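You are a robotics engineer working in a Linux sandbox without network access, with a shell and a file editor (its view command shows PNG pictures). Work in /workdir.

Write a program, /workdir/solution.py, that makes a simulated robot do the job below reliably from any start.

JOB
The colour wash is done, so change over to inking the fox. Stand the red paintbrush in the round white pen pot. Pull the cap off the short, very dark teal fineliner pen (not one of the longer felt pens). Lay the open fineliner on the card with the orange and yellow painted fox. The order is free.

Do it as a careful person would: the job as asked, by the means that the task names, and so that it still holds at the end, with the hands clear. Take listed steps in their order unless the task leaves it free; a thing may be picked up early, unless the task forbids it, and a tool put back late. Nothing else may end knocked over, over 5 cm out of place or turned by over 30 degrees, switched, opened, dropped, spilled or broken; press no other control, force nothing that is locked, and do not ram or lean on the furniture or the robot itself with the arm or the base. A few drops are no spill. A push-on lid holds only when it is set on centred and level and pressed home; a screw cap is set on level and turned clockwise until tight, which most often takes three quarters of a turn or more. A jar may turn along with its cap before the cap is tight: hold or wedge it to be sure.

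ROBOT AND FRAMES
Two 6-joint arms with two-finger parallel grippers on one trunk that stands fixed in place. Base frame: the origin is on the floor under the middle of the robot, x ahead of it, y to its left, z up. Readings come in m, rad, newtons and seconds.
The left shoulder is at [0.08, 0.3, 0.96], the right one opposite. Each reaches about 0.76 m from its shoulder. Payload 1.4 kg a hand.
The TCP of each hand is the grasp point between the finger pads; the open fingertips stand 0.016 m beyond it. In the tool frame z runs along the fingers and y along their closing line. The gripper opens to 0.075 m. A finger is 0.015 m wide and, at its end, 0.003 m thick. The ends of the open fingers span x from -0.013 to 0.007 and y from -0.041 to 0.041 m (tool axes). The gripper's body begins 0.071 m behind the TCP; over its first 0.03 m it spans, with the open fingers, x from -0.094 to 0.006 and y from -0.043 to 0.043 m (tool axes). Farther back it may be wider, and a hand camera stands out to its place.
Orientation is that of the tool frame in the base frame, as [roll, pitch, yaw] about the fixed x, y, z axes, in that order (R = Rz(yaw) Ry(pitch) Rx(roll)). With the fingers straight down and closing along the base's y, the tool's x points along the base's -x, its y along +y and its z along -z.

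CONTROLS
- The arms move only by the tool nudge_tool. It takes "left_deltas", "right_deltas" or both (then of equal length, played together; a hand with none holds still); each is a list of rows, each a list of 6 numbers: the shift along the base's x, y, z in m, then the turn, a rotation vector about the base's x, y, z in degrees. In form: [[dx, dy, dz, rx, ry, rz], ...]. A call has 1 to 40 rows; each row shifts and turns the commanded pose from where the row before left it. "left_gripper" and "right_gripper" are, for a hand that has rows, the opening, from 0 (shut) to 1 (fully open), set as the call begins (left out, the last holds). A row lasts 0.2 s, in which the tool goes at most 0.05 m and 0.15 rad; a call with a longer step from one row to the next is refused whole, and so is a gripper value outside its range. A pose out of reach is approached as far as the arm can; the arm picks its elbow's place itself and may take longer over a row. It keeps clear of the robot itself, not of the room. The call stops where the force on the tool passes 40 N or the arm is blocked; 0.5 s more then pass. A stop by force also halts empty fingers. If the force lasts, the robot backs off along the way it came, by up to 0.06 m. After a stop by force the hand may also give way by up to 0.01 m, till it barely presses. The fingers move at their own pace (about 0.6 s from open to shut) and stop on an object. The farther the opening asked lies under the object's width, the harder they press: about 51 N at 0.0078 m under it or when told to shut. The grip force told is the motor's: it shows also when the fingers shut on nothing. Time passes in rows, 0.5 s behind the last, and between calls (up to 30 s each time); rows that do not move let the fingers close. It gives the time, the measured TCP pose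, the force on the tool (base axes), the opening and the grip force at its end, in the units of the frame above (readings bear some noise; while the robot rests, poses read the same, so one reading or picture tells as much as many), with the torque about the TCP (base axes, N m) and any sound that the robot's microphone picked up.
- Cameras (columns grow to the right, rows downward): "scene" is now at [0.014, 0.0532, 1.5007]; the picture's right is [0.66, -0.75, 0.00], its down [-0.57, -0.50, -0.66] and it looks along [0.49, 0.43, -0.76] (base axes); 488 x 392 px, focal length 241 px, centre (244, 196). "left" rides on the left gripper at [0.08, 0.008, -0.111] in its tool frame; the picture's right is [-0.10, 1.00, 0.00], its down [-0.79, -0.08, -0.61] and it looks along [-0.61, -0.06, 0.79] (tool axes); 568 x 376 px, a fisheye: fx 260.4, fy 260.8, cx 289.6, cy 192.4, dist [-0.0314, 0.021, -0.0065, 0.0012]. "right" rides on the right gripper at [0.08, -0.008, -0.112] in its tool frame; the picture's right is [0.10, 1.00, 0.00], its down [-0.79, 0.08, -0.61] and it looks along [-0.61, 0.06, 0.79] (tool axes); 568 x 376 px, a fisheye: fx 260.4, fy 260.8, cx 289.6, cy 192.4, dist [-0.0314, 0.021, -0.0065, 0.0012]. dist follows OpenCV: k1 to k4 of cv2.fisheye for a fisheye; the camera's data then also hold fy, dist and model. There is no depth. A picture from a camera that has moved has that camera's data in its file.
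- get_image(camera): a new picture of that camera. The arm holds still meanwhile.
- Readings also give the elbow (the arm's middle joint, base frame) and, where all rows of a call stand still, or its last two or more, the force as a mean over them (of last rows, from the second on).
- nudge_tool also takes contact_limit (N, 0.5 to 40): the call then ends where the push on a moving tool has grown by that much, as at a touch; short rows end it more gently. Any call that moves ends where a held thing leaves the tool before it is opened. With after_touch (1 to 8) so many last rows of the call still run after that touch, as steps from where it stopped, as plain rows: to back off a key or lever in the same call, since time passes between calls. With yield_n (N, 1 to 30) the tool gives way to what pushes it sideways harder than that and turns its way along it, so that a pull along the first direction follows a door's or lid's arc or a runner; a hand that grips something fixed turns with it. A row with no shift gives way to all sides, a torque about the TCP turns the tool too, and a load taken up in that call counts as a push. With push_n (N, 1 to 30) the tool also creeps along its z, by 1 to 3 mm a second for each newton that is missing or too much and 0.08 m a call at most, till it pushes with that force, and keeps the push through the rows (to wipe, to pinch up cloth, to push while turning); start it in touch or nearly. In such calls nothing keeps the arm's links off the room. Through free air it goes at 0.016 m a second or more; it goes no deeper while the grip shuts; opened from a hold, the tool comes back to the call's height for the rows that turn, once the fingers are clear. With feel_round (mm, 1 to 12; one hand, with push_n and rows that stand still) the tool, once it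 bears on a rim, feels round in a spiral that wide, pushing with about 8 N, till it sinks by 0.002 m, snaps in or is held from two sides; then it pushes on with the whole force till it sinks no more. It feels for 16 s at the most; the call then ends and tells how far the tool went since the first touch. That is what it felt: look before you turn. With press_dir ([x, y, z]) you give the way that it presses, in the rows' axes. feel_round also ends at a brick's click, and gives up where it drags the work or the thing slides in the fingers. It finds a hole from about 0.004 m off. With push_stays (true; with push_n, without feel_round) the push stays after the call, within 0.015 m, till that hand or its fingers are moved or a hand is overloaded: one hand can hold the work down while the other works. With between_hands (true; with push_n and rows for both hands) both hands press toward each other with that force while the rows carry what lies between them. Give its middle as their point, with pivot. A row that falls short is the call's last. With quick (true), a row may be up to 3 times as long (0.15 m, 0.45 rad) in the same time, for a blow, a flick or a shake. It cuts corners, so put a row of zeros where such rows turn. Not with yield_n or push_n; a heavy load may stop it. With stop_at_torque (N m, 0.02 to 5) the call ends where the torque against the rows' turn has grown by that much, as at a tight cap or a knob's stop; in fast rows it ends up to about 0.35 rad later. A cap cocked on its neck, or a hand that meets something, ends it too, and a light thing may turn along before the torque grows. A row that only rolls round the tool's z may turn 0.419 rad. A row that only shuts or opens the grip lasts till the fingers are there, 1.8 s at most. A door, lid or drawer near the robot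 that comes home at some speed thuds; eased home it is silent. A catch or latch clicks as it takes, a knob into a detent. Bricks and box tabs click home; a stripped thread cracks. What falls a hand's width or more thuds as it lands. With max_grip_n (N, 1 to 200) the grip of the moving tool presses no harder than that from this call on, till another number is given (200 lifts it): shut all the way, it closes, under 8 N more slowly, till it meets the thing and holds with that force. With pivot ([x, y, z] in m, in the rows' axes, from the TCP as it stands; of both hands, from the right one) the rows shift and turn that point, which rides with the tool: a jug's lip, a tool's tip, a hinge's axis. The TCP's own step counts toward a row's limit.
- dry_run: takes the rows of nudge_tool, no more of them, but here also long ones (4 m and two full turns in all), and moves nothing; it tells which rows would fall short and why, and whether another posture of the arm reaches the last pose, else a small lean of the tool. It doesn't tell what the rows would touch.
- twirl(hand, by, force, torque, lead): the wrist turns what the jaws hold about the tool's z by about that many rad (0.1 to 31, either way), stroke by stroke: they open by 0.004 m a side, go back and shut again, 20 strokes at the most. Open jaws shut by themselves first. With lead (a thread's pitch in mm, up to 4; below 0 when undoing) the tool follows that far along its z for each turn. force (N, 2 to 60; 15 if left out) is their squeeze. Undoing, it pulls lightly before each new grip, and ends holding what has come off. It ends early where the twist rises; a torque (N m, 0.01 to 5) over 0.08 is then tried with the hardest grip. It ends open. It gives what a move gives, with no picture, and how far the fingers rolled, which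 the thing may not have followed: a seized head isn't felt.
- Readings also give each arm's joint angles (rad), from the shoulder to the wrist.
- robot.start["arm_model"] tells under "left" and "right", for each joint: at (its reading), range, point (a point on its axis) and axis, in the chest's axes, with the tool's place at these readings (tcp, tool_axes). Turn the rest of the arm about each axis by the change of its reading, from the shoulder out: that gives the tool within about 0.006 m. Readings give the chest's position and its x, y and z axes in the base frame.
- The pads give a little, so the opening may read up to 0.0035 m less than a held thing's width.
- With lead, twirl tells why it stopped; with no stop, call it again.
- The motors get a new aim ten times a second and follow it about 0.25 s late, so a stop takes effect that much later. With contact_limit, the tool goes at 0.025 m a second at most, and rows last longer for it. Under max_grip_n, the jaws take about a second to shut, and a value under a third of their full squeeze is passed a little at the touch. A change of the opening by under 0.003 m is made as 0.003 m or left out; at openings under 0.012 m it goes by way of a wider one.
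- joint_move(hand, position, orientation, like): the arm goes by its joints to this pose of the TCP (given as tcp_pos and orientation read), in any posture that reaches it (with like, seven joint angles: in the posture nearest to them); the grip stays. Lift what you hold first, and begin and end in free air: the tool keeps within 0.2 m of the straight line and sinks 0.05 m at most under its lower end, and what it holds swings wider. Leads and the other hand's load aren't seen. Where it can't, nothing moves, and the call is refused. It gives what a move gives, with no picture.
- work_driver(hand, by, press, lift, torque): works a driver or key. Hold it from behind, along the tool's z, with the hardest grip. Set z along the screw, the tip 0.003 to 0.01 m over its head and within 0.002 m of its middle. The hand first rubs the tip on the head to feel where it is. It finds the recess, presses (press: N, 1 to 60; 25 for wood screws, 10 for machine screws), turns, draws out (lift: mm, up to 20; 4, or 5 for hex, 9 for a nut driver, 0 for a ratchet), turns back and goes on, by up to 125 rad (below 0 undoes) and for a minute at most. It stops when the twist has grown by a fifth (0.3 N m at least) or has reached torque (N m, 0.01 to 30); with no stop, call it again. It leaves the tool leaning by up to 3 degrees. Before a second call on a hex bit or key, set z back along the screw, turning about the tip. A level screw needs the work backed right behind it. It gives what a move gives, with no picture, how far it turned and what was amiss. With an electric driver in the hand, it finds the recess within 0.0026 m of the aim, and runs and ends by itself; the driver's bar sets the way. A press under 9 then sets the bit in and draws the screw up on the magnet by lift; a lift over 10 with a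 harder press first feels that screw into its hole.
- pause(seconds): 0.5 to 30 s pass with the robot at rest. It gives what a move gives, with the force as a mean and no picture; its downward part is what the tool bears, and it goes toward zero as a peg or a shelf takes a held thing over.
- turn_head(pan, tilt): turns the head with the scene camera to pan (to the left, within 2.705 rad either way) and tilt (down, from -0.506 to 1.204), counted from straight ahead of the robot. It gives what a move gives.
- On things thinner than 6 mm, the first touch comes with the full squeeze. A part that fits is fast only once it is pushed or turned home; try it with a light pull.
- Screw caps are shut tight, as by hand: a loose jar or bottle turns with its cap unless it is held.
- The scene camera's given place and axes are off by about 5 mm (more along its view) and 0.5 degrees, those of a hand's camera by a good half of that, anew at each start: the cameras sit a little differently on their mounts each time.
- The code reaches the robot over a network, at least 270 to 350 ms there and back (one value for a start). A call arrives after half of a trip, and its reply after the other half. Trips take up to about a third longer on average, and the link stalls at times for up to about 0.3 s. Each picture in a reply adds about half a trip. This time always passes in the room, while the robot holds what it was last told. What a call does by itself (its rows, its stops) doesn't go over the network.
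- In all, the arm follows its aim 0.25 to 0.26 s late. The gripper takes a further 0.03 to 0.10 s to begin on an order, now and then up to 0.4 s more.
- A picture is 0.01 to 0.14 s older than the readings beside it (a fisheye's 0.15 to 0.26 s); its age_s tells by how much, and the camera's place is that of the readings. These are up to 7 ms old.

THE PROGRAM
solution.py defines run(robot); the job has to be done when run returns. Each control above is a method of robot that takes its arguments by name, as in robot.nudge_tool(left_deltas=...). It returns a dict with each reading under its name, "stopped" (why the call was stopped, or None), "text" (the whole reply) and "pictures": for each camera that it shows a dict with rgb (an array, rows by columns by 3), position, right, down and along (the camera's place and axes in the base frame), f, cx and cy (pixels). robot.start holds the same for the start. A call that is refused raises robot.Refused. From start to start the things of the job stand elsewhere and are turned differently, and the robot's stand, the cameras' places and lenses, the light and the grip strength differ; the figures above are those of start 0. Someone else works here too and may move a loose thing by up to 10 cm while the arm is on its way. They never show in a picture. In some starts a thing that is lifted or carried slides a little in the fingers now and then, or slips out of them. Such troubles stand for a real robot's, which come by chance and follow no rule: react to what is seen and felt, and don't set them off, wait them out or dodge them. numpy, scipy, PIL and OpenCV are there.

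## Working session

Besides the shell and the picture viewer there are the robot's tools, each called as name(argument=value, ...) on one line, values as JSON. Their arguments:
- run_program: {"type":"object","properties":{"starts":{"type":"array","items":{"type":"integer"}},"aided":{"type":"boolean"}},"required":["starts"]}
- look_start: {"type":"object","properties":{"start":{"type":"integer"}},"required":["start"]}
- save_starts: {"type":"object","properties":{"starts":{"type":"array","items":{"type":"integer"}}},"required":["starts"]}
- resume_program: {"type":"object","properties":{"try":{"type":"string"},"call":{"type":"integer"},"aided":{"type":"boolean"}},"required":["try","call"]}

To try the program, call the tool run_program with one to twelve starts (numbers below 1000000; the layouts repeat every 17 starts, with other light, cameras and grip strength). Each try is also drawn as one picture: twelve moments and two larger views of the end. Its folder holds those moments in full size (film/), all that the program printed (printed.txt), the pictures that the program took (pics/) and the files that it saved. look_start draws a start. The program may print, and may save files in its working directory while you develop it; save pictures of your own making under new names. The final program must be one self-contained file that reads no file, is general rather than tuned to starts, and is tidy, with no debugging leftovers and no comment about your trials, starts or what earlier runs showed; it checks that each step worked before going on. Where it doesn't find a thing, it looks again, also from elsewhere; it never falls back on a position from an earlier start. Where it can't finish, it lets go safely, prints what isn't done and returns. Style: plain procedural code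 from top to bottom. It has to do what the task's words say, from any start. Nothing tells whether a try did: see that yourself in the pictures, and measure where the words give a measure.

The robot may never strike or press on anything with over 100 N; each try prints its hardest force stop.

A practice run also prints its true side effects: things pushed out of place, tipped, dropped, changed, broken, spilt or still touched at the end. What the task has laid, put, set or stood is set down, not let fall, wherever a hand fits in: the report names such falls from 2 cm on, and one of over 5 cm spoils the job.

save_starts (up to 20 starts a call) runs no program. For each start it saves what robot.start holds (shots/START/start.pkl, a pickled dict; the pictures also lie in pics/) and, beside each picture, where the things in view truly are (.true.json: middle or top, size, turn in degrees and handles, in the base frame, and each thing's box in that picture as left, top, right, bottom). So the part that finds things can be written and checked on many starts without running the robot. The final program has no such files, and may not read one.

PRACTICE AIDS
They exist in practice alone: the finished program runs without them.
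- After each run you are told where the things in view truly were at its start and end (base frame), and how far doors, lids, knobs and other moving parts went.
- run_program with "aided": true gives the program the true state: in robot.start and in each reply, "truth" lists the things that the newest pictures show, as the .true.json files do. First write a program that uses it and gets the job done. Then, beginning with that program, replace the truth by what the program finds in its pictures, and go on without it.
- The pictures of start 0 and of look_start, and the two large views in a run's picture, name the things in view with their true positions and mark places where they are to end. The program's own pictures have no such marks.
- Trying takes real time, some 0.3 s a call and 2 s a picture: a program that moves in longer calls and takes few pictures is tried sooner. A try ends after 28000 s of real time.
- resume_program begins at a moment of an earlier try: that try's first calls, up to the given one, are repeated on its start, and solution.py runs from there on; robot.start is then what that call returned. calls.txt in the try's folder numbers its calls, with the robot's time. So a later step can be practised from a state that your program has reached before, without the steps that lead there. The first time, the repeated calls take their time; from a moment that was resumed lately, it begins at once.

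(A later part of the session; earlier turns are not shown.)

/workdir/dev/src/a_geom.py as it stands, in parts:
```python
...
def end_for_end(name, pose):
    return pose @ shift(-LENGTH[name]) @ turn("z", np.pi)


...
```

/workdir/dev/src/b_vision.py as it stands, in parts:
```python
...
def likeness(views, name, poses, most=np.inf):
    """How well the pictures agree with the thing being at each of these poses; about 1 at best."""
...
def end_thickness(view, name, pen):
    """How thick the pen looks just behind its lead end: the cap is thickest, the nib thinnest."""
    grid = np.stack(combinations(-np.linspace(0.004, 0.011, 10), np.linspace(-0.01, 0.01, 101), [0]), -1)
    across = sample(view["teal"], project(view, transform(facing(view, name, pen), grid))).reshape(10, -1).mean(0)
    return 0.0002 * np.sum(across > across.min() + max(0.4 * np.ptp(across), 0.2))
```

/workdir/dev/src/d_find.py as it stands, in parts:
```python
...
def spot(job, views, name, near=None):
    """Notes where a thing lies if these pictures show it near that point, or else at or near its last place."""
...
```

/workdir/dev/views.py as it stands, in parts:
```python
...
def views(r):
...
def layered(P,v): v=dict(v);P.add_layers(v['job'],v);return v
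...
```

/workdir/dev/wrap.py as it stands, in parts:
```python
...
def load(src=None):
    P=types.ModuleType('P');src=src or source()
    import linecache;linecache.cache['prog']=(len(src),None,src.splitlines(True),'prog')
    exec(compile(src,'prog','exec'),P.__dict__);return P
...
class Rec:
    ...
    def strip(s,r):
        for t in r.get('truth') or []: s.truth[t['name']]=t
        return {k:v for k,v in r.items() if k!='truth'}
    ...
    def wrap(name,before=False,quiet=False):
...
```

```bash
cd /workdir; cat dev/src/e_skills.py; cat dev/src/f_run.py
```

```text
# ---------------------------------------------------------------- picking up and putting down

def holder_of(job, *names):
    return next((hand for hand, load in job["held"].items() if load and load[0] in names), None)


def plan_put(job, hand, load, rods, dislike):
    """Cost and the best of these poses for laying the load down, rolled about its axis to suit the arm."""
    index, roll = combinations(np.arange(len(rods)), np.radians(np.arange(-50, 51, 10)))
    rods = rods[index] @ turn("x", roll)
    poses = resting(rods @ np.linalg.inv(load[1]), RELEASE_OPENING)
    cost, best = cheapest(job, hand, poses, dislike[index] + 6 * roll ** 2, RELEASE_OPENING, load)
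    return cost, rods[best]


def plan_on_desk(job, hand, load):
    """A place on the bare desk near the hand, with the lead end toward the robot if that can be had."""
    spots, size = MAP[::15, ::15].reshape(-1, 3), LENGTH[load[0]] / 2
    room = room_at(job, spots)
    for name, reach in (("pot", 0.08), ("card", 0.09), ("brush", 0.08)):
        if name in job["things"] and name != load[0]:
            room = np.minimum(room, norm(spots - middle(name, job["things"][name])) - reach)
    dislike = 4 * tightness(room - size / 2, size / 2 + 0.06) + 3 * norm(spots - place(tool(job, hand)))
    dislike += 3 * np.abs(spots[:, 1])
    index, heading = combinations(np.argsort(dislike)[:40], np.radians(np.arange(0, 360, 20)))
    rods = lying(load[0], spots[index, 0], spots[index, 1], heading)
    return plan_put(job, hand, load, rods, dislike[index] + 20 * size * (1 + np.cos(heading)))


def plan_on_card(job, hand, load):
    """A place on the card that leaves both ends of the pen well inside its edges."""
    x, y, heading = combinations(np.arange(-0.04, 0.041, 0.01), np.arange(-0.03, 0.031, 0.01), np.radians(np.arange(0, 360, 10)))
    ends = np.abs(np.c_[x, y]) + LENGTH[load[0]] / 2 * np.abs(np.c_[np.cos(heading), np.sin(heading)])
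    spare = (CARD_HALF - ends).min(1)
    card = job["things"]["card"]
    middles = transform(card, np.c_[x, y, 0 * x])
    rods = lying(load[0], middles[:, 0], middles[:, 1], heading + heading_of(card))
    return plan_put(job, hand, load, rods, 25 * np.hypot(x, y) + 80 * np.maximum(0.018 - spare, 0))


def plan_in_pot(job, hand, load):
    """The brush standing on its handle in the middle of the pot, leaning a little away from the hand."""
    bearing, lean = combinations(np.radians(np.arange(-180, 180, 10)), np.radians(np.arange(8, 30, 3)))
    rods = (job["things"]["pot"] @ turn("z", bearing) @ shift(-POT_HEIGHT / 2 * np.tan(lean), 0, POT_FLOOR)
            @ turn("y", np.pi / 2 + lean))
    poses = rods @ np.linalg.inv(load[1])
    entry = shift(z=TRAVEL_HEIGHT - DESK) @ poses
    cost, best = cheapest(job, hand, poses, 10 * (lean - 0.25) ** 2 + strain(job, hand, entry), PICK_OPENING)
    return cost, rods[best]


def plan_pick(job, name, plan_onward):
    """Hand and tool pose, in the rod's frame, for a grip that also suits the next step where there is one."""
    rod, rolls, plans = job["things"][name], np.radians(np.arange(-16, 17, 4)), []
    for backward in (0, 1):
        for hand, lean in zip(*combinations(list(SIDE), np.radians([-25, -12, 0, 12, 25, 40]))):
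            reach = LENGTH[name] / 2 if backward else GRIP_AT[name]
            grip = shift(z=PINCH) @ turn("y", lean) @ turn("z", np.pi * backward) @ shift(reach)
            grasps = turn("x", rolls) @ np.linalg.inv(grip)
            cost, best = cheapest(job, hand, rod @ grasps, 25 * rolls ** 2 + 2 * lean ** 2, PICK_OPENING)
            if cost < 20:
                usable = name == "open pen" or not backward
                onward = min(plan_onward(job, hand, (name, grip))[0], 30) if usable else 30
                plans.append((cost + onward, str(hand), grasps[best]))
    if not plans:
        raise RuntimeError(f"neither hand can get at the {name}")
    return min(plans, key=lambda plan: plan[0])[1:]


def hover(job, hand, pose, width=None):
    """Goes to above a low pose and makes sure that the pot has not come in the way."""
    load = job["held"][hand]
    travel(job, hand, raised(job, hand, pose, load), width)
    view = look(job, hand)
    if "pot" in job["things"] and not job["potted"]:
        spot(job, [view, look(job, "scene")], "pot")
    if gap_to_room(job, *body(job, hand, pose, load=load)) < -0.002:
        raise RuntimeError("the pot is in the hand's way")


def pick_up(job, name, plan_onward):
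    """Takes a rod off the desk, looking at it again on the way down."""
    park_both(job)
    hand, grasp = plan_pick(job, name, plan_onward)
    hover(job, hand, job["things"][name] @ grasp, PICK_OPENING)
    for height, tolerance in ((0.04, 0.008), (0.012, 0.004)):
        settle(job, hand, shift(z=height) @ job["things"][name] @ grasp, tolerance, step=height / 2)
        check_unmoved(job, [look(job, hand)], name, 2 * tolerance)
    goal = job["things"][name] @ grasp
    glide(job, hand, resting(goal, PICK_OPENING), step=0.006)
    set_grip(job, hand, RELEASE_OPENING)
    touch_down(job, hand, shift(z=-0.002) @ goal, 0.002)
    set_grip(job, hand, 0)
    if not 0.005 < opening(job, hand) < 0.013:
        set_grip(job, hand, PICK_OPENING)
        raise RuntimeError(f"the fingers did not close on the {name}")
    grip = np.linalg.inv(tool(job, hand)) @ job["things"][name]
    slant, backward = np.arctan(-grip[2, 0] / grip[0, 0]), grip[0, 0] < 0
    job["held"][hand] = name, shift(grip[0, 3], 0, grip[2, 3]) @ turn("y", slant) @ turn("z", np.pi * backward)
    job["handled"].add(name)
    glide(job, hand, shift(z=0.03) @ tool(job, hand), step=0.008)
    rise(job, hand)


def let_go(job, hand, width=RELEASE_OPENING):
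    """Opens the fingers, at first only so far that the load can settle, and draws them off as far as there is room."""
    inward = (tool(job, hand) @ job["held"][hand][1])[:3, 2]
    unload(job, hand)
    set_grip(job, hand, max(opening(job, hand) + 0.004, 0.0125))
    set_grip(job, hand, width)
    way = shift(*np.outer(-inward, np.linspace(0, 0.025, 5))) @ tool(job, hand)
    free = np.minimum(gap_to_room(job, *body(job, hand, way)), 0.012)
    nudge(job, {hand: np.concatenate([shift(z=[0, 0.006]) @ way[0], shift(z=0.012) @ way[free >= free[0]]])})
    rise(job, hand)


def lay_down(job, hand, rod, onto=None):
    """Lays the load at this pose, following the thing that it is to lie on."""
    def goal():
        return resting(rod @ np.linalg.inv(job["held"][hand][1]), RELEASE_OPENING)

    hover(job, hand, goal())
    settle(job, hand, shift(z=0.045) @ goal(), 0.008)
    view = look(job, hand)
    if onto:
        before = place(job["things"][onto])
        check_unmoved(job, [view], onto, 0.015)
        rod = shift(*place(job["things"][onto]) - before) @ rod
        measure_load(job, hand, [view])
    settle(job, hand, shift(z=0.012) @ goal(), 0.004, step=0.01)
    touch_down(job, hand, goal(), 0 if view["sure"] else 0.01)
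    let_go(job, hand)


def put_on_desk(job, hand):
    """Lays the load on the bare desk. One that sits too askew in the fingers for that is levelled by the desk."""
    park(job, OTHER[hand])
    name = job["held"][hand][0]
    for load in (job["held"][hand], (name, shift(LENGTH[name] / 2, 0, PINCH))):
        cost, rod = plan_on_desk(job, hand, load)
        if cost < np.inf:
            job["held"][hand] = load
            return lay_down(job, hand, rod)
    raise RuntimeError("no free place on the desk is within reach")


# ---------------------------------------------------------------- the cap

def cap_grasp(roll, lean):
    """The pulling tool's pose in the pen's frame."""
    return shift(-0.008) @ turn("x", roll) @ turn("y", -lean) @ shift(0.001, 0, -0.005)


def plan_pull(job, holder):
    """The pen's pose in the air, and the other hand's grasp on its cap, that leave both arms room to pull."""
    puller, grip = OTHER[holder], job["held"][holder][1]
    x, y, heading, roll, spread, lean = combinations(
        np.arange(0.28, 0.58, 0.04), np.arange(-0.2, 0.33, 0.04), np.radians(np.arange(120, 241, 15)),
        np.radians([15, 30, 45, 60, 75]), np.radians([90, 110]), np.radians([20, 35]))
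    pens = shift(x, y, TRAVEL_HEIGHT + 0.035) @ turn("z", heading) @ turn("x", np.pi + SIDE[holder] * roll)
    grasps = cap_grasp(SIDE[puller] * spread, lean)
    costs = (roll - spread / 2) ** 2 + spread + lean
    for along in (-0.12, -0.06, 0, 0.05):
        below = place(pens @ shift(along))
        costs += 8 * np.maximum(0.08 - room_at(job, below), 0)
        if "pot" in job["things"]:
            costs += 8 * np.maximum(0.08 - norm(below[:, :2] - place(job["things"]["pot"])[:2]), 0)
    apart = np.array([[0], [0.1]])
    tools = {holder: pens @ shift(-apart) @ np.linalg.inv(grip), puller: pens @ shift(apart) @ grasps}
    costs += sum(strain(job, hand, tools[hand]).sum(0) for hand in SIDE)
    best = np.argsort(costs)[:200]
    arms = [body(job, hand, tools[hand][:, best], PICK_OPENING) for hand in SIDE]
    cramped = tightness(gap_between(*arms), 0.02) + sum(tightness(gap_to_room(job, *arm), 0.04) for arm in arms)
    costs = costs[best] + cramped.sum(0)
    return costs.min(), pens[best[costs.argmin()]], grasps[best[costs.argmin()]]


def held_end_thickness(job, hand):
    view = look(job, hand)
    return end_thickness(view, "pen", measure_load(job, hand, [view]))


def take_cap(job, holder):
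    """Holds the pen out and closes the other hand on its cap. Gives the cap's pose in that hand."""
    puller = OTHER[holder]
    park(job, puller)
    rise(job, holder)
    cap_is_out = held_end_thickness(job, holder) > BARREL_THICKNESS and job["held"][holder][1][0, 3] > 0.04
    cost, pen, grasp = plan_pull(job, holder)
    if cost > 30 or not cap_is_out:
        put_on_desk(job, holder)
        raise RuntimeError("the cap can't be reached with this grip on the pen")
    travel(job, holder, pen @ np.linalg.inv(job["held"][holder][1]))
    pen = measure_load(job, holder, [look(job, holder)])
    travel(job, puller, pen @ grasp @ shift(z=-0.08), PICK_OPENING)
    for back, tolerance in ((0.028, 0.004), (0, 0.002), (0, 0.002)):
        pen = measure_load(job, holder, [look(job, holder), look(job, puller)])
        settle(job, puller, pen @ grasp @ shift(z=-back), tolerance, step=0.008)
    set_grip(job, puller, 0)
    return np.linalg.inv(cap_grasp(0, np.arcsin(-grasp[0, 2])))


def pull_cap(job, holder):
    """Draws the hands apart along the pen, stroke by stroke, and sorts out what each then holds."""
    puller, cap_grip = OTHER[holder], take_cap(job, holder)
    pen_grip, job["held"][holder], job["pulled"] = job["held"][holder][1], None, True
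    axis, between = (tool(job, holder) @ pen_grip)[:3, 0], place(tool(job, puller) - tool(job, holder))

    def draw(distance, count):
        way = np.linspace([0, 0, 0], distance * axis, count + 1).T
        nudge(job, {puller: shift(*way), holder: shift(*-way)}, still=1, may_stop=True)

    def holds(hand):
        return opening(job, hand) > EMPTY_OPENING

    drawn, apart, popped = 0, 0, False
    while drawn < 0.13 and apart < 0.045 and holds(holder) and holds(puller) and not job["reading"]["stopped"]:
        draw(0.015, 4)
        drawn += 0.015
        apart = (place(tool(job, puller) - tool(job, holder)) - between) @ axis
        popped |= "pop" in job["reading"]["text"]
    stuck = apart < 0.03 and holds(holder) and holds(puller)
    if stuck and not job["reading"]["stopped"]:
        draw(-drawn, 12)
    if stuck or not holds(puller):
        set_grip(job, puller, PICK_OPENING)
        glide(job, puller, tool(job, puller) @ shift(z=-0.06), may_stop=True)
    job["held"][holder] = "pen", pen_grip
    thickness = held_end_thickness(job, holder) if holds(holder) else np.inf
    job["uncapped"] = (popped and not stuck) or thickness < NIB_THICKNESS
    if job["uncapped"]:
        job["held"][holder] = "open pen", pen_grip @ shift(LENGTH["open pen"] - LENGTH["pen"])
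    if opening(job, puller) < RELEASE_OPENING:
        job["held"][puller] = "cap" if job["uncapped"] or holds(holder) else "pen", cap_grip
    if not holds(holder):
        unload(job, holder)
        raise RuntimeError("the pen was drawn out of the holding hand")
    if not job["uncapped"]:
        raise RuntimeError("the cap did not come off")


# ---------------------------------------------------------------- the job

def do_fineliner(job):
    """Uncaps the fineliner and lays it on the card, going on from however far that has got."""
    if not holder_of(job, "pen", "open pen", "cap"):
        find(job, "card")
        pick_up(job, find_pen(job), plan_on_card)
    if holder_of(job, "pen") and not holder_of(job, "cap"):
        pull_cap(job, holder_of(job, "pen"))
    if holder_of(job, "cap"):
        put_on_desk(job, holder_of(job, "cap"))
    hand = holder_of(job, "open pen")
    if hand is None:
        return
    park_both(job)
    spot(job, [look(job, "scene")], "card")
    cost, rod = plan_on_card(job, hand, job["held"][hand])
    if cost > 30:
        put_on_desk(job, hand)
        raise RuntimeError("the card is out of reach with this grip")
    lay_down(job, hand, rod, onto="card")


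def check_pen(job):
    """Whether a close look shows the open fineliner lying on the card."""
    if not job["uncapped"] or any(job["held"].values()):
        return False
    find(job, "card")
    views = look_at(job, place(job["things"]["card"]))
    spot(job, views, "card")
    card = job["things"]["card"]
    if not spot(job, views, "open pen"):
        return False
    points = transform(np.linalg.inv(card) @ job["things"]["open pen"], along_rod("open pen", 3))
    return bool(np.all((CARD_HALF - np.abs(points[:, :2])).min(1) > [-0.012, 0.015, -0.012]))


def pen_has_stayed(job):
    """Whether the scene camera still shows the fineliner, dark against the card, where it was laid."""
    poses = job["things"]["open pen"] @ shift(y=np.linspace(-0.01, 0.01, 11))
    return likeness([look(job, "scene")], "dark line", poses).max() > 0.5


def do_brush(job):
    """Stands the brush in the pot, going on from however far that has got. The free hand watches from the side."""
    if not holder_of(job, "brush"):
        find(job, "pot")
        find(job, "brush")
        pick_up(job, "brush", plan_in_pot)
    hand = holder_of(job, "brush")
    park_both(job)
    cost, rod = plan_in_pot(job, hand, job["held"][hand])
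    if cost > 30:
        put_on_desk(job, hand)
        raise RuntimeError("the pot is out of reach with this grip")
    rod = shift(*-place(job["things"]["pot"])) @ rod

    def goal(height, grip):
        return shift(z=height) @ shift(*place(job["things"]["pot"])) @ rod @ np.linalg.inv(grip)

    travel(job, hand, goal(POT_HEIGHT + 0.04, job["held"][hand][1]))
    look(job, hand)
    look_at(job, place(job["things"]["pot"]) + [0, 0, POT_HEIGHT + 0.01])
    for height in (POT_HEIGHT + 0.012, 0.04):
        views = [look(job, "scene"), look(job, OTHER[hand])]
        check_unmoved(job, views, "pot", 0.015)
        grip = np.linalg.inv(tool(job, hand)) @ measure_load(job, hand, [view for view in views if view["sure"]])
        if min(gap_to_room(job, *body(job, hand, goal(0, grip))), solve(job, hand, goal(0, grip))[1]) < 0:
            raise RuntimeError("the brush has slid in the fingers")
        settle(job, hand, goal(height, grip), 0.004, step=0.008)
    check_unmoved(job, [look(job, "scene"), look(job, OTHER[hand])], "pot", 0.015)
    park(job, OTHER[hand])
    touch_down(job, hand, goal(0.004, grip), -0.003)
    job["potted"] = True
    let_go(job, hand, PICK_OPENING)


def standing_score(job, views):
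    """How well the pictures agree with the brush standing on the pot's floor and leaning on its rim."""
    def score(bearing, x, y):
        foot = np.stack([x, y, POT_FLOOR + 0 * x], -1)
        up = place(turn("z", bearing) @ shift(POT_RADIUS - 0.007, 0, POT_HEIGHT)) - foot
        slant = turn("z", np.arctan2(up[:, 1], up[:, 0])) @ turn("y", np.pi / 2 + np.arccos(up[:, 2] / norm(up)))
        return likeness(views, "brush", job["things"]["pot"] @ shift(*foot.T) @ slant)

    return max(maximise(score, [bearing, 0, 0], [0.5, 0.024, 0.024], rounds=3)[1] for bearing in np.arange(0, 6.2, 1.05))


def check_brush(job):
    """Whether the brush is seen to stand in the pot."""
    if "brush" not in job["handled"] or any(job["held"].values()):
        return False
    views = [find(job, "pot")] + look_at(job, place(job["things"]["pot"]) + [0, 0, POT_HEIGHT])
    job["potted"] = standing_score(job, views) > 0.25
    return job["potted"]


def get_ready(job):
    """Folds the arms away, fits the hand cameras' mounts, maps the desk and locates the hands over it."""
    robot = job["robot"]
    robot.turn_head(pan=0.1, tilt=1.0)
    for hand in SIDE:
        glide(job, hand, shift(z=0.04) @ tool(job, hand), step=0.015)
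        park(job, hand)
        pictures = [robot.start["pictures"][hand], robot.get_image(camera=hand)["pictures"][hand]]
        job["mount"][hand] = fit_mount(hand, pictures, opening(job, hand))
    scene = look(job, "scene")
    map_desk(job, scene)
    for name in ("pot", "brush"):
        for _, pose in candidates(scene, name)[:1]:
            job["things"][name] = pose
    for hand in SIDE:
        at_start = dict(job, reading=robot.start)
        locate_hand(at_start, make_view(at_start, hand, robot.start["pictures"][hand]))
        if not job["sightings"][hand]:
            look_at(job, MAP.reshape(-1, 3)[job["room"].argmax()], [hand])


def achieve(job, work, is_done, tries=8):
    """Works at one part of the job until it is seen to be done or the tries are used up."""
    for tries_left in range(tries, -1, -1):
        try:
            if is_done(job):
                return True
            if tries_left:
                work(job)
        except (RuntimeError, job["robot"].Refused) as trouble:
            print(f"A step has failed: {trouble}.")
        except LookupError as trouble:
            print(f"Giving up this part: {trouble}.")
            break
    return False


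def clear_hands(job):
    """Sets down whatever is still held and folds the arms away."""
    for hand in list(SIDE) * 2:
        try:
            if job["held"][hand]:
                put_on_desk(job, hand)
            park(job, hand)
        except (RuntimeError, job["robot"].Refused) as trouble:
            print(f"The {hand} hand is not clear yet: {trouble}.")


def run(robot):
    job = {"robot": robot, "reading": robot.start, "things": {}, "held": dict.fromkeys(SIDE),
           "handled": set(), "pulled": False, "uncapped": False, "potted": False,
           "sightings": {hand: [] for hand in SIDE}, "bias": dict.fromkeys(SIDE, np.zeros(6)),
           "offset": dict.fromkeys(SIDE, np.eye(4)), "twist": dict.fromkeys(SIDE, np.eye(4)),
           "mount": {hand: make_pose(*MOUNT[hand]) for hand in SIDE}}
    try:
        get_ready(job)
    except (RuntimeError, robot.Refused) as trouble:
        print(f"Nothing is done: {trouble}.")
        return
    pen_done = achieve(job, do_fineliner, check_pen)
    clear_hands(job)
    brush_done = achieve(job, do_brush, check_brush)
    clear_hands(job)
    if not (pen_done and pen_has_stayed(job)):
        pen_done = achieve(job, do_fineliner, check_pen, tries=4)
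        clear_hands(job)
    parts = {"pulling the cap off the fineliner": job["uncapped"],
             "laying the open fineliner on the fox card": pen_done,
             "standing the paintbrush in the pen pot": brush_done}
    for part, done in parts.items():
        print(f"{'Done' if done else 'Not done'}: {part}.")
```

```bash
cd /workdir; cat dev/wrap.py dev/scen.py dev/lg.sh dev/q.sh dev/use_dev.sh dev/views.py; ls; ls tries | tail -20
```

```text
"""dev wrapper: runs the program from a snapshot of dev/src, traces it, records all calls (truth is stripped before the program sees it)"""
import sys,os,glob,types,pickle,time,traceback
import numpy as np
np.set_printoptions(precision=4,suppress=True,linewidth=200)
def source(): return ''.join(open(f).read() for f in sorted(glob.glob('/workdir/dev/src/*.py')))
def load(src=None):
    P=types.ModuleType('P');src=src or source()
    import linecache;linecache.cache['prog']=(len(src),None,src.splitlines(True),'prog')
    exec(compile(src,'prog','exec'),P.__dict__);return P
NAMES={'pen':'fineliner','open pen':'fineliner','cap':'fineliner cap','brush':'red paintbrush','pot':'pen pot','card':'painted fox card'}
class Rec:
    def __init__(s,robot,out):
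        s.r=robot;s.Refused=robot.Refused;s.log=[('start',{},robot.start)];s.out=out;s.truth={};s.start=s.strip(robot.start)
    def strip(s,r):
        for t in r.get('truth') or []: s.truth[t['name']]=t
        return {k:v for k,v in r.items() if k!='truth'}
    def __getattr__(s,name):
        def f(**kw):
            try: r=getattr(s.r,name)(**kw)
            except s.Refused as e: s.out('REFUSED',name,e);raise
            s.log.append((name,kw,r))
            if name!='get_image':
                extra=[l for l in r['text'].split('\n') if not l.startswith(('left_','right_','chest','head','t:','left joints','right joints','stops so far'))]
                o=f"#{len(s.log)-1} t{r['t']:.0f} {name}"
                for h in('left','right'):
                    if h+'_deltas' in kw:
                        o+=f" {h[0]} n{len(kw[h+'_deltas'])} d{np.round(np.sum(kw[h+'_deltas'],0)[:3]*1000).astype(int)} p{np.array(r[h+'_tcp_pos'])} F{np.round(r[h+'_contact_force'])} w{r[h+'_grip_width']*1000:.1f}"+(f" g{kw[h+'_gripper']*75:.0f}" if h+'_gripper' in kw else '')
                s.out('      ',o,'STOPPED '+str(r['stopped']) if r['stopped'] else '',('TEXT',extra) if extra else '')
            return s.strip(r)
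        return f
def fmt(v):
    if isinstance(v,np.ndarray):
        if v.shape==(4,4): return f"<{v[:3,3]} x{np.round(v[:3,0],2)} z{np.round(v[:3,2],2)}>"
        return str(v) if v.size<7 else f'arr{v.shape}'
    if isinstance(v,dict): return 'view:'+v['camera'] if 'camera' in v else ''
    if isinstance(v,(tuple,list)): return '('+', '.join(map(fmt,v))+')'
    if isinstance(v,(float,np.floating)): return f'{v:.3f}'
    if callable(v): return v.__name__
    return str(v)
def trace(P,rec,out,hook=None):
    st={'depth':0,'quiet':0}
    def wrap(name,before=False,quiet=False):
        if not hasattr(P,name): return
        f=getattr(P,name)
        def g(*a,**k):
            if st['quiet']: return f(*a,**k)
            if isinstance(a[0],dict) and 'robot' in a[0]: st['job']=a[0]
            args=' '.join(fmt(x) for x in a if not(isinstance(x,np.ndarray) and x.ndim==2 and not before))
            if before: out(' '*st['depth']+name.upper(),args)
            st['depth']+=1;st['quiet']+=quiet;t=time.process_time()
            try: r=f(*a,**k)
            finally: st['depth']-=1;st['quiet']-=quiet
            job=st.get('job');more=''
            if name=='look':
                r['n']=len(rec.log)-1;more=f"#{r['n']}"
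                if a[1]!='scene': more+=f" {'sure' if r['sure'] else 'UNSURE'} off{np.round(P.place(job['offset'][a[1]])*1000,1)} tw{np.round(np.degrees(P.turn_between(np.eye(4),job['twist'][a[1]])),1)} at {fmt(P.tool(job,a[1]))}"
            if name=='spot':
                n=a[2];T=rec.truth.get(NAMES[n])
                if n in job['things']:
                    p=job['things'][n];more=f"{P.middle(n,p)[:2]} h{np.degrees(P.heading_of(p)):.0f} scores {[round(float(P.likeness([v],n,p)),2) for v in a[1]]}"
                if T: more+=f" true {T['centre'][:2]} yaw {T['yaw']}"
            if name=='measure_load':
                n=job['held'][a[1]][0];T=rec.truth.get(NAMES[n]);more=f"mid {P.middle(n,r)}"+(f" true {T['centre']} tilt {T['tilt']} yaw {T['yaw']}" if T else '')
            if name.startswith('plan_') and name not in('plan_pick','plan_pull'): more=f"q{np.round(P.solve(job,a[1],r[1])[0],2)}"
            if not before: out(' '*st['depth']+name,args,'->',fmt(r) if name!='look' else '',more,f'[{time.process_time()-t:.1f}s]' if time.process_time()-t>1 else '')
            if hook: hook(name,job,a,r)
            return r
        g.__name__=name;setattr(P,name,g)
    for n in 'do_fineliner do_brush find pick_up pull_cap put_on_desk lower let_go check_pen check_brush'.split(): wrap(n,True)
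    for n in 'look spot fit_load measure_load end_thickness fit_mount standing_score'.split(): wrap(n)
    for n in 'plan_pick plan_pull plan_on_desk plan_on_card plan_in_pot'.split(): wrap(n,quiet=True)
    P.print=lambda *a:(out('PRINT',*a),print(*a))
    return st
def snap(job,v,rec):
    j={k:dict(job[k]) for k in('things','held','offset','twist','mount','bias')};j['reading']={k:x for k,x in job['reading'].items() if k!='pictures'};j['potted']=job['potted']
    return dict({k:x for k,x in v.items() if not(isinstance(x,np.ndarray) and x.dtype!=np.uint8 and x.size>100)},job=j,truth=dict(rec.truth))
def run(robot):
    V={}
    def hook(name,job,a,r):
        if name=='look': V[r['n']]=snap(job,r,rec)
    f=open('dbg.txt','w');out=lambda *a:print(*a,file=f,flush=True)
    src=open('/workdir/dev/snapshot.py').read();open('prog.txt','w').write(src)
    P=load(src);rec=Rec(robot,out);st=trace(P,rec,out,hook)
    import scen;scen.install(P,rec,out)
    try: P.run(rec)
    except Exception: out(traceback.format_exc());print('CRASH',traceback.format_exc()[-300:])
    finally: pickle.dump(rec.log,open('log.pkl','wb'));pickle.dump((V,{k:st['job'].get(k) for k in('grain','mapped','room')}),open('views.pkl','wb'))
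class Replay:
    class Refused(Exception): pass
    def __init__(s,log): s.log=log;s.start=log[0][2];s.i=0
    def __getattr__(s,name):
        def f(**kw):
            s.i+=1
            if s.i>=len(s.log) or s.log[s.i][0]!=name or set(kw)!=set(s.log[s.i][1]) or kw.get('camera')!=s.log[s.i][1].get('camera'): raise KeyboardInterrupt(f'diverged at {s.i}')
            return s.log[s.i][2]
        return f
def replay(d,hook=None,out=lambda *a:None,src=None):
    P=load(src or open(d+'/prog.txt').read());rec=Rec(Replay(pickle.load(open(d+'/log.pkl','rb'))),out)
    st=trace(P,rec,out,(lambda *a:hook(P,rec,*a)) if hook else None);P.print=out
    try: P.run(rec)
    except (KeyboardInterrupt,Exception) as e: print('replay end',repr(e))
    return P,st['job']
"""practice disturbances, one queue file per try"""
import os,glob,numpy as np
def pop():
    for f in sorted(glob.glob('/workdir/dev/queue/*.q')):
        try: os.rename(f,f+'x');return open(f+'x').read().split()
        except OSError: pass
    return []
def install(P,rec,out):
    S=pop()
    if not S: return
    print('SCENARIO',*S);out('SCENARIO',*S)
    def take(k):
        for s in S:
            if s.split(':')[0]==k: S.remove(s);out('INJECT',s);return [float(x) for x in s.split(':')[1:]] or [0]
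    def about(name,pose,a):
        m=P.middle(name,pose);return P.shift(a[0],a[1])@P.shift(*m)@P.turn('z',np.radians(a[2]))@P.shift(*-m)
    def patch(name):
        def deco(g):
            f=getattr(P,name);h=lambda *a,**k:g(f,*a,**k);h.__name__=name;setattr(P,name,h)
        return deco
    @patch('pick_up')
    def _(f,job,name,plan):
        k=name.split()[0]
        a=take('move_'+k)
        if a: job['things'][name]=about(name,job['things'][name],a)@job['things'][name]
        if take('flip_'+k): job['things'][name]=P.end_for_end(name,job['things'][name])
        f(job,name,plan)
        a=take('put_'+k)
        if a:
            p=job['things'][name];P.lay_down(job,P.holder_of(job,name),about(name,p,a)@p);job['things'][name]=p;raise RuntimeError('injected put')
    @patch('lay_down')
    def _(f,job,hand,rod,onto=None):
        a=onto and take('move_card')
        if a: T=about('card',job['things']['card'],a);job['things']['card']=T@job['things']['card'];rod=T@rod
        a=onto and not a and take('miss_card')
        if a: rod=P.shift(a[0],a[1])@rod
        return f(job,hand,rod,onto)
    @patch('travel')
    def _(f,job,hand,goal,width=None):
        L=job['held'][hand]
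        if L:
            k=L[0].split()[0];a=take('drop_'+k)
            if a:
                P.rise(job,hand);path=P.straight(P.tool(job,hand),goal,20)[:int(a[0]*20)+2];P.nudge(job,{hand:path});P.set_grip(job,hand,0.02);P.set_grip(job,hand,0)
            a=take('slide_'+k)
            if a: job['held'][hand]=L[0],P.shift(z=P.PINCH)@P.turn('y',np.radians(a[1]))@P.shift(z=-P.PINCH)@L[1]@P.shift(a[0])
            a=k=='brush' and take('move_pot')
            if a: job['things']['pot']=P.shift(*a[:2])@job['things']['pot'];goal=P.shift(*a[:2])@goal
        return f(job,hand,goal,width)
    if take('deaf'):
        g=rec.strip;rec.strip=lambda r:dict(g(r),text=r.get('text','').replace('pop',''))
# lg.sh run 'from-regex' nlines [nomoves]
f=$(ls -d /workdir/runs/${1%%_*}_start${1##*_})/dbg.txt
awk -v r="$2" '$0~r{p=1} p' $f | { if [ -n "$4" ]; then grep -v '^       #\|fit_load'; else grep -v fit_load; fi; } | head -$3 | sed -e 's/ x\[[^]]*\] z\[[^]]*\]>/>/g' -e 's/nudge_tool //' -e 's/  */ /g' -e 's/view://g' -e 's/ tw\[[^]]*\]//' | cut -c1-190
mkdir -p /workdir/dev/queue; rm -f /workdir/dev/queue/*; chmod 777 /workdir/dev/queue; i=10; for s in "$@"; do echo "$s" > /workdir/dev/queue/$i.q; i=$((i+1)); done; sh /workdir/dev/use_dev.sh
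cat /workdir/dev/src/*.py > /workdir/dev/snapshot.py
python3 -m py_compile /workdir/dev/snapshot.py
printf "import sys\nsys.path.insert(0,'/workdir/dev')\nimport wrap\ndef run(robot):\n    wrap.run(robot)\n" > /workdir/solution.py
"""replays a run and caches its views + snapshots"""
import sys,os,pickle,copy;sys.path.insert(0,'/workdir/dev')
import wrap,numpy as np,cv2,glob
from mont import mont
def rd(r): return r if '/' in r else sorted(glob.glob('/workdir/runs/'+r.replace('_','*_start')))[-1]
def views(r):
    d=rd(r);f=d+'/views.pkl'
    if not os.path.exists(f):
        V={}
        def hook(P,rec,name,job,a,r):
            if name=='look': V[r['n']]=wrap.snap(job,r,rec)
        P,job=wrap.replay(d,hook);pickle.dump((V,{k:job[k] for k in('grain','mapped','room')}),open(f,'wb'))
    V,M=pickle.load(open(f,'rb'))
    for v in V.values(): v['job'].update(M);v['job'].setdefault('bias',{'left':np.zeros(6),'right':np.zeros(6)});v['job']['sightings']={'left':[],'right':[]}
    return V
def layered(P,v): v=dict(v);P.add_layers(v['job'],v);return v
def bgr(v,g=0.7): return np.ascontiguousarray((255*(v['rgb'][...,::-1]/255.)**g).astype(np.uint8))
def grey(l): return cv2.cvtColor(np.clip(l*255,0,255).astype(np.uint8),cv2.COLOR_GRAY2BGR)
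def draw(P,im,v,name,pose,col=(0,255,255)):
    if name in P.LENGTH:
        for k,p in enumerate(P.project(v,P.transform(pose,np.array([[0,0,0],[-P.LENGTH[name],0,0.]])))): cv2.circle(im,tuple(int(round(x)) for x in p),5-2*k,col,1)
    else:
        for p in P.project(v,P.transform(pose,P.template(name,9)[0][2])): cv2.circle(im,tuple(int(round(x)) for x in p),1,col,1)
def label(im,t): cv2.putText(im,str(t),(3,14),0,0.5,(0,255,255),1);return im
def show(ims,cols=3,scale=1.0):
    if os.path.exists('/workdir/tmp/a.png'): os.remove('/workdir/tmp/a.png')
    mont(ims,'/workdir/tmp/a.png',cols,scale)
dev
pics
runs
shots
solution.py
start0
tmpls: cannot access 'tries': No such file or directory
```

```bash
cd /workdir; sh dev/lg.sh 012_71 '.' 200 nomoves | cut -c1-220
```

```text
SCENARIO flip_pen slide_brush:0.015:15
fit_mount left (, ) 0.075 -> <[ 0.0763 0.0048 -0.1114]> 
fit_mount right (, ) 0.075 -> <[ 0.0759 -0.0068 -0.1103]> 
look scene -> #8 
CHECK_PEN 
DO_FINELINER 
 FIND card
 look scene -> #9 
 spot (scene) card [ 0.6414 -0.0283 0.76 ] -> True [ 0.6414 -0.0283] h-3 scores [0.97] true [0.63, -0.03] yaw -92.0 
 FIND pen
 look scene -> #10 
 look left -> #12 sure off[3.1 0.2 3.3] at <[0.353 0.0741 0.9159]> 
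 spot (left) pen [0.3612 0.0742 0.7647] -> True [0.3604 0.0738] h0 scores [1.12] true [0.354, 0.07] yaw -90.0 
 end_thickness left pen -> 0.009 
 end_thickness left pen -> 0.013 
INJECT flip_pen
 PICK_UP pen plan_on_card
 plan_pick pen plan_on_card -> (right, <[-0.0746 -0.0027 -0.0096]>) 
 look right -> #16 sure off[12.4 8. 1.3] at <[0.3533 0.0718 0.9146]> 
 look scene -> #17 
 spot (right, scene) pot -> True [ 0.3422 -0.0658] h0 scores [0.86, 0.0] true [0.333, -0.066] yaw -160.0 
 look right -> #19 sure off[13.4 7.9 0.9] at <[0.347 0.0793 0.8183]> 
 spot (right) pen -> True [0.359 0.0736] h-0 scores [1.15] true [0.354, 0.07] yaw -90.0 
 look right -> #21 sure off[13.6 8.1 0.7] at <[0.3429 0.0765 0.7865]> 
 spot (right) pen -> True [0.3598 0.0735] h1 scores [1.08] true [0.354, 0.07] yaw -90.0 
 PULL_CAP right
 look right -> #28 sure off[11. 10.1 2.1] at <[0.3381 0.0716 0.9135]> 
 measure_load right (right) -> <[0.4096 0.0652 0.89 ]> mid [0.3518 0.0664 0.8968] true [0.349, 0.063, 0.895] tilt 89 yaw -88.0 
 end_thickness right pen -> 0.009 
 plan_pull right -> (2.641, <[0.32 0.08 0.923]>, <[-0.0054 0.0044 -0. ]>) 
 look right -> #30 sure off[7.9 9.6 3.2] at <[0.375 0.0355 0.947 ]> 
 measure_load right (right) -> <[0.3122 0.0843 0.9319]> mid [0.3626 0.0553 0.9346] true [0.355, 0.052, 0.932] tilt 92 yaw 64.0 
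 look right -> #32 sure off[8.2 9.9 3. ] at <[0.3751 0.0354 0.9467]> 
 look left -> #33 sure off[3.6 3.7 5.6] at <[0.3155 0.1483 0.9878]> 
 measure_load right (right, left) -> <[0.3131 0.0798 0.9371]> mid [0.3653 0.0539 0.9359] true [0.355, 0.052, 0.932] tilt 92 yaw 64.0 
 look right -> #37 sure off[ 8.5 10.2 2.8] at <[0.3752 0.0354 0.9462]> 
 look left -> #38 sure off[4.1 4.9 4.7] at <[0.3193 0.1024 0.9542]> 
 measure_load right (right, left) -> <[0.313 0.0797 0.9372]> mid [0.3653 0.0542 0.9356] true [0.355, 0.052, 0.932] tilt 92 yaw 63.0 
 look right -> #43 sure off[ 8.4 10.6 3. ] at <[0.375 0.0353 0.9462]> 
 look left -> #44 sure off[4.2 4.4 4.9] at <[0.3194 0.079 0.9404]> 
 measure_load right (right, left) -> <[0.3177 0.072 0.9332]> mid [0.3703 0.047 0.9308] true [0.355, 0.052, 0.932] tilt 92 yaw 63.0 
 look right -> #57 sure off[ 9.5 11.8 1.6] at <[ 0.4946 -0.0184 0.9443]> 
 measure_load right (right) -> <[0.4387 0.0205 0.9377]> mid [ 0.4913 -0.0041 0.9333] true [0.232, 0.099, 0.926] tilt 111 yaw 30.0 
 end_thickness right pen -> 0.000 
 PUT_ON_DESK left
 plan_on_desk left (cap, <[0.0065 0. 0.0023]>) -> (0.965, <[0.3012 0.0974 0.7647]>) q[-0.69 0.62 1.95 0.57 -0.08 0.01] 
 look left -> #59 sure off[4.1 4.7 4. ] at <[0.3011 0.096 0.9023]> 
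 look scene -> #60 
 spot (left, scene) pot -> True [ 0.3406 -0.0649] h0 scores [0.53, 0.94] true [0.333, -0.066] yaw -160.0 
 look left -> #62 sure off[4.7 4.7 3.4] at <[0.3055 0.0929 0.8249]> 
 LET_GO left
 look scene -> #72 
 spot (scene) card -> True [ 0.6408 -0.0279] h-3 scores [0.95] true [0.63, -0.03] yaw -92.0 
 plan_on_card right (open pen, <[0.0446 0. 0.0391]>) -> (2.087, <[ 0.6702 -0.0637 0.7647]>) q[ 0.4 1.52 0.23 1.04 0.18 -2. ] 
 look right -> #74 sure off[13.9 10.7 2.2] at <[ 0.6298 -0.0342 0.907 ]> 
 look scene -> #75 
 spot (right, scene) pot -> True [ 0.3404 -0.0654] h0 scores [0.49, 0.97] true [0.333, -0.066] yaw -160.0 
 look right -> #77 sure off[15.3 10.5 0.4] at <[ 0.6272 -0.0274 0.8275]> 
 spot (right) card -> True [ 0.6412 -0.031 ] h2 scores [1.04] true [0.63, -0.03] yaw -92.0 
 measure_load right (right) -> <[ 0.6733 -0.0615 0.8122]> mid [ 0.6336 -0.0255 0.8121] true [0.331, 0.061, 0.765] tilt 90 yaw 140.0 
 LET_GO right
CHECK_PEN 
 FIND card
 look scene -> #90 
 spot (scene) card [ 0.6408 -0.0332 0.76 ] -> True [ 0.6408 -0.0332] h-3 scores [0.93] true [0.629, -0.034] yaw -92.0 
 look right -> #92 sure off[12.7 10.9 0.5] at <[ 0.5572 -0.0689 0.9193]> 
 spot (right) card -> True [ 0.6419 -0.033 ] h-1 scores [1.06] true [0.629, -0.034] yaw -92.0 
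 spot (right) open pen -> True [ 0.6378 -0.0378] h-45 scores [0.3] true [0.331, 0.061] yaw 140.0 
CHECK_BRUSH 
DO_BRUSH 
 FIND pot
 look scene -> #94 
 spot (scene) pot [ 0.3407 -0.0649 0.76 ] -> True [ 0.3407 -0.0649] h0 scores [1.0] true [0.333, -0.066] yaw -160.0 
 FIND brush
 look scene -> #95 
 look right -> #97 sure off[11.2 8.9 2.1] at <[ 0.2641 -0.2207 0.9162]> 
 spot (right) brush [ 0.2648 -0.2174 0.7647] -> True [ 0.2636 -0.2175] h180 scores [1.14] true [0.258, -0.22] yaw -90.0 
 PICK_UP brush plan_in_pot
 plan_pick brush plan_in_pot -> (right, <[-0.1253 0. -0.0108]>) 
 look right -> #100 sure off[12.9 9.2 2. ] at <[ 0.2972 -0.2178 0.9071]> 
 look scene -> #101 
 spot (right, scene) pot -> True [ 0.3418 -0.0635] h0 scores [1.1, 0.92] true [0.333, -0.066] yaw -160.0 
 look right -> #103 sure off[13.2 9.1 0.9] at <[ 0.3017 -0.215 0.8169]> 
 spot (right) brush -> True [ 0.2636 -0.2174] h179 scores [1.11] true [0.258, -0.22] yaw -90.0 
 look right -> #105 sure off[12.6 9.6 0.3] at <[ 0.2968 -0.2172 0.7886]> 
 spot (right) brush -> True [ 0.2636 -0.2175] h179 scores [1.13] true [0.258, -0.22] yaw -90.0 
 plan_in_pot right (brush, <[0.1208 0. 0.0369]>) -> (0.503, <[ 0.3288 -0.071 0.765 ]>) q[ 0.86 0.99 2.85 -1.97 -0.27 0.09] 
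INJECT slide_brush:0.015:15
 look right -> #114 sure off[ 8.6 10.1 -1. ] at <[ 0.3466 -0.0549 1.0297]> 
 look left -> #116 sure off[5.1 6.5 3.2] at <[0.3025 0.061 0.949 ]> 
 look scene -> #117 
 look left -> #118 sure off[5.6 6.5 3.3] at <[0.3025 0.0612 0.949 ]> 
 spot (scene, left) pot -> True [ 0.3407 -0.0652] h0 scores [0.99, 0.29] true [0.333, -0.066] yaw -160.0 
 measure_load right (scene, left) -> <[ 0.3271 -0.0684 0.9056]> mid [ 0.3494 -0.0553 0.9939] true [0.342, -0.056, 0.99] tilt 164 yaw -58.0 
 look scene -> #121 
 look left -> #122 sure off[5.2 6. 3.4] at <[0.3019 0.0609 0.9486]> 
 spot (scene, left) pot -> True [ 0.3404 -0.065 ] h0 scores [0.98, 0.26] true [0.333, -0.066] yaw -160.0 
 measure_load right (scene, left) -> <[ 0.3283 -0.0732 0.8733]> mid [ 0.3514 -0.0594 0.9613] true [0.344, -0.061, 0.958] tilt 163 yaw -59.0 
 look scene -> #124 
 look left -> #125 sure off[5.3 5.8 3.3] at <[0.3016 0.0608 0.9483]> 
 spot (scene, left) pot -> True [ 0.3413 -0.064 ] h0 scores [0.94, 0.25] true [0.333, -0.066] yaw -160.0 
 LET_GO right 0.036
CHECK_BRUSH 
 FIND pot
 look scene -> #133 
 spot (scene) pot [ 0.3403 -0.0654 0.76 ] -> True [ 0.3403 -0.0654] h0 scores [0.89] true [0.333, -0.066] yaw -160.0 
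 look right -> #135 sure off[9.1 8.7 0. ] at <[ 0.3206 -0.0832 1.0063]> 
 standing_score (scene, right) -> 0.638 
look scene -> #137 
CHECK_PEN 
 FIND card
 look scene -> #138 
 spot (scene) card [ 0.6405 -0.0328 0.76 ] -> True [ 0.6405 -0.0328] h-2 scores [0.93] true [0.629, -0.034] yaw -92.0 
 look right -> #140 sure off[12.3 9.8 -2.3] at <[ 0.5599 -0.0706 0.9152]> 
 spot (right) card -> True [ 0.6417 -0.0331] h-2 scores [1.06] true [0.629, -0.034] yaw -92.0 
 spot (right) open pen -> True [ 0.6371 -0.0384] h-46 scores [0.29] true [0.331, 0.061] yaw 140.0 
PRINT Done: pulling the cap off the fineliner.
PRINT Done: laying the open fineliner on the fox card.
PRINT Done: standing the paintbrush in the pen pot.
```

```bash
cd /workdir/dev; cat ed.py; cat > t14.py <<'EOF'
import sys,re,glob
from views import *
P=wrap.load()
for d in sorted(glob.glob('/workdir/runs/01[12]_start*')):
    V=views(d);L=open(d+'/dbg.txt').read().split('\n')
    inchk=False;n=None
    for l in L:
        if l.startswith('CHECK_PEN'): inchk=True
        elif l[:3] in('DO_','CHE'): inchk=False
        m=re.search(r'look (left|right) ->\s+#(\d+)',l)
        if m: n=int(m.group(2))
        if inchk and 'spot' in l and 'open pen' in l:
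            v=layered(P,V[n]);job=v['job']
            ok=P.spot(job,[v],'open pen');p=job['things']['open pen']
            print(d[-11:],n,ok,round(float(P.likeness([v],'open pen',p)),2),round(float(P.likeness([v],'dark line',p)),2))
EOF
python3 t14.py; python3 - <<'EOF'
import json,glob
f=sorted(glob.glob('/workdir/shots/0/pics/*scene.true.json'))[0]
T=json.load(open(f))
for t in (T if isinstance(T,list) else T['things']): print({k:t[k] for k in t if k in('name','centre','size','yaw')})
EOF
```

```text
def ed(f,*pairs):
    f='/workdir/dev/src/'+f+'.py';s=open(f).read()
    for a,b in zip(pairs[::2],pairs[1::2]):
        assert s.count(a)==1,(s.count(a),a)
        s=s.replace(a,b)
    open(f,'w').write(s)
def fn(f,name,new):
    import re
    f='/workdir/dev/src/'+f+'.py';s=open(f).read()
    m=re.search(r'^def '+name+r'\(.*?(?=\n\n\n|\n?\Z)',s,re.S|re.M);assert m,name
    open(f,'w').write(s[:m.start()]+new.strip('\n')+s[m.end():])
{'name': 'red paintbrush', 'centre': [0.479, 0.097, 0.764], 'size': [0.009, 0.009, 0.184], 'yaw': -45.0}
{'name': 'pen pot', 'centre': [0.425, 0.274, 0.809], 'size': [0.08, 0.08, 0.098], 'yaw': -20.0}
{'name': 'fineliner', 'centre': [0.342, 0.37, 0.765], 'size': [0.01, 0.01, 0.112], 'yaw': -45.0}
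{'name': 'painted fox card', 'centre': [0.608, 0.495, 0.76], 'size': [0.105, 0.148, 0.0], 'yaw': -47.0}
{'name': 'fineliner cap', 'centre': [0.306, 0.336, 0.765], 'size': [0.012, 0.01, 0.023], 'yaw': -45.0}
{'name': 'clear ruler', 'centre': [0.429, 0.578, 0.761], 'size': [0.16, 0.021, 0.002], 'yaw': -15.0}
{'name': 'dark red pen cap', 'centre': [0.44, 0.599, 0.764], 'size': [0.008, 0.008, 0.029], 'yaw': -101.0}
{'name': 'dark red felt pen', 'centre': [0.509, 0.585, 0.764], 'size': [0.008, 0.008, 0.157], 'yaw': -101.0}
{'name': 'pencil', 'centre': [0.255, 0.58, 0.764], 'size': [0.172, 0.008, 0.008], 'yaw': -42.0}
{'name': 'scarlet felt pen', 'centre': [0.46, 0.634, 0.764], 'size': [0.008, 0.008, 0.157], 'yaw': -112.0}
{'name': 'orange felt pen', 'centre': [0.571, 0.605, 0.764], 'size': [0.008, 0.008, 0.157], 'yaw': 73.0}
{'name': 'salmon pen cap', 'centre': [0.448, 0.65, 0.764], 'size': [0.008, 0.008, 0.029], 'yaw': -100.0}
{'name': 'salmon felt pen', 'centre': [0.517, 0.637, 0.764], 'size': [0.008, 0.008, 0.157], 'yaw': -100.0}
{'name': 'scarlet pen cap', 'centre': [0.395, 0.66, 0.764], 'size': [0.008, 0.008, 0.029], 'yaw': -112.0}
{'name': 'orange pen cap', 'centre': [0.638, 0.585, 0.764], 'size': [0.008, 0.008, 0.029], 'yaw': 73.0}
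{'name': 'blank card', 'centre': [0.767, 0.202, 0.76], 'size': [0.105, 0.148, 0.0], 'yaw': -48.0}Traceback (most recent call last):
  File "/workdir/dev/t14.py", line 13, in <module>
    v=layered(P,V[n]);job=v['job']
                ~^^^
KeyError: None
```

```bash
cd /workdir/dev; sed -i 's/look (left|right) ->\\s+#/look\\s+(left|right) ->\\s+#/' t14.py; grep -n "look" t14.py; python3 t14.py
```

```text
10:        m=re.search(r'look\s+(left|right) ->\s+#(\d+)',l)
011_start15 82 True 0.87 0.99
011_start63 76 True 0.6 0.89
011_start64 72 True 0.74 0.82
011_start65 80 True 0.81 1.06
011_start66 83 True 0.52 0.67
011_start67 82 True 0.85 0.98
011_start68 74 True 0.81 1.07
011_start69 80 True 0.76 0.88
012_start70 152 True 0.91 0.97
012_start71 92 True 0.3 0.3
012_start71 140 True 0.29 0.28
012_start72 92 False 0.0 0.0
012_start72 129 True 0.64 1.03
012_start73 85 True 0.92 0.9
012_start73 125 True 0.61 0.97
012_start74 101 True 0.58 1.17
012_start75 69 True 0.64 0.83
```

```bash
cd /workdir/dev; cat > t15.py <<'EOF'
import sys,re,glob
from views import *
P=wrap.load()
for d in sorted(glob.glob('/workdir/runs/01[012]_start*')):
    V=views(d);L=open(d+'/dbg.txt').read().split('\n')
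    inp=False;n=None;o=[]
    for l in L:
        if 'PICK_UP pen' in l: inp=True;o.append('|')
        elif 'PULL' in l or 'FIND' in l: inp=False
        m=re.search(r'look\s+(left|right) ->\s+#(\d+)',l)
        if m: n=int(m.group(2))
        if inp and m:
            v=layered(P,V[n]);job=v['job']
            ok=P.spot(job,[v],'pen');p=job['things']['pen']
            o.append(f"{n}:{P.end_thickness(v,'pen',p)*1000:.1f}/{P.end_thickness(v,'pen',P.end_for_end('pen',p))*1000:.1f}")
        if 'end_thickness' in l: o.append('['+l.split('->')[1].strip()+']')
    print(d[-11:],*o)
EOF
python3 t15.py
```

```text
/010_start1 [0.012] [0.009] [0.010] [0.005]
010_start11 [0.011] [0.008] [0.012] [0.008] [0.012] [0.011]
010_start14 [0.012] [0.009] [0.012] [0.006]
010_start15 [0.013] [0.009] [0.013] [0.005]
010_start16 [0.012] [0.009] [0.013] [0.006]
010_start57 [0.012] [0.008] [0.013] [0.012] [0.012] [0.009]
010_start58 [0.008] [0.012] [0.012] [0.005]
010_start59 [0.008] [0.012] [0.010] [0.004]
010_start60 [0.012] [0.009] [0.012] [0.005]
010_start61 [0.012] [0.009] [0.010] [0.005]
010_start62 [0.012] [0.009] [0.013] [0.013]
010_start63 [0.011] [0.008] [0.012] [0.008] [0.012] [0.008] [0.012] [0.008] [0.012] [0.008] [0.008] [0.012] [0.012] [0.008] [0.012] [0.009] [0.012] [0.008] [0.012] [0.006]
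011_start15 [0.012] [0.009] [0.012] [0.005]
011_start63 [0.012] [0.008] [0.011] [0.005]
011_start64 [0.012] [0.008] [0.010] [0.005]
011_start65 [0.013] [0.009] [0.012] [0.006]
011_start66 [0.012] [0.009] [0.012] [0.005]
011_start67 [0.012] [0.009] [0.012] [0.006]
011_start68 [0.012] [0.009] [0.011] [0.007]
011_start69 [0.013] [0.010] [0.012] [0.005]
012_start70 [0.012] [0.008] [0.012] [0.010] [0.010] [0.010] [0.009] [0.005]
012_start71 [0.009] [0.013] [0.009] [0.000]
012_start72 [0.012] [0.008] [0.012] [0.013] [0.009] [0.012] [0.006] [0.006] [0.009]
012_start73 [0.012] [0.008] [0.012] [0.009] [0.007] [0.006]
012_start74 [0.008] [0.012] [0.008] [0.012] [0.011] [0.008]
012_start75 [0.012] [0.007] [0.012] [0.005]
```

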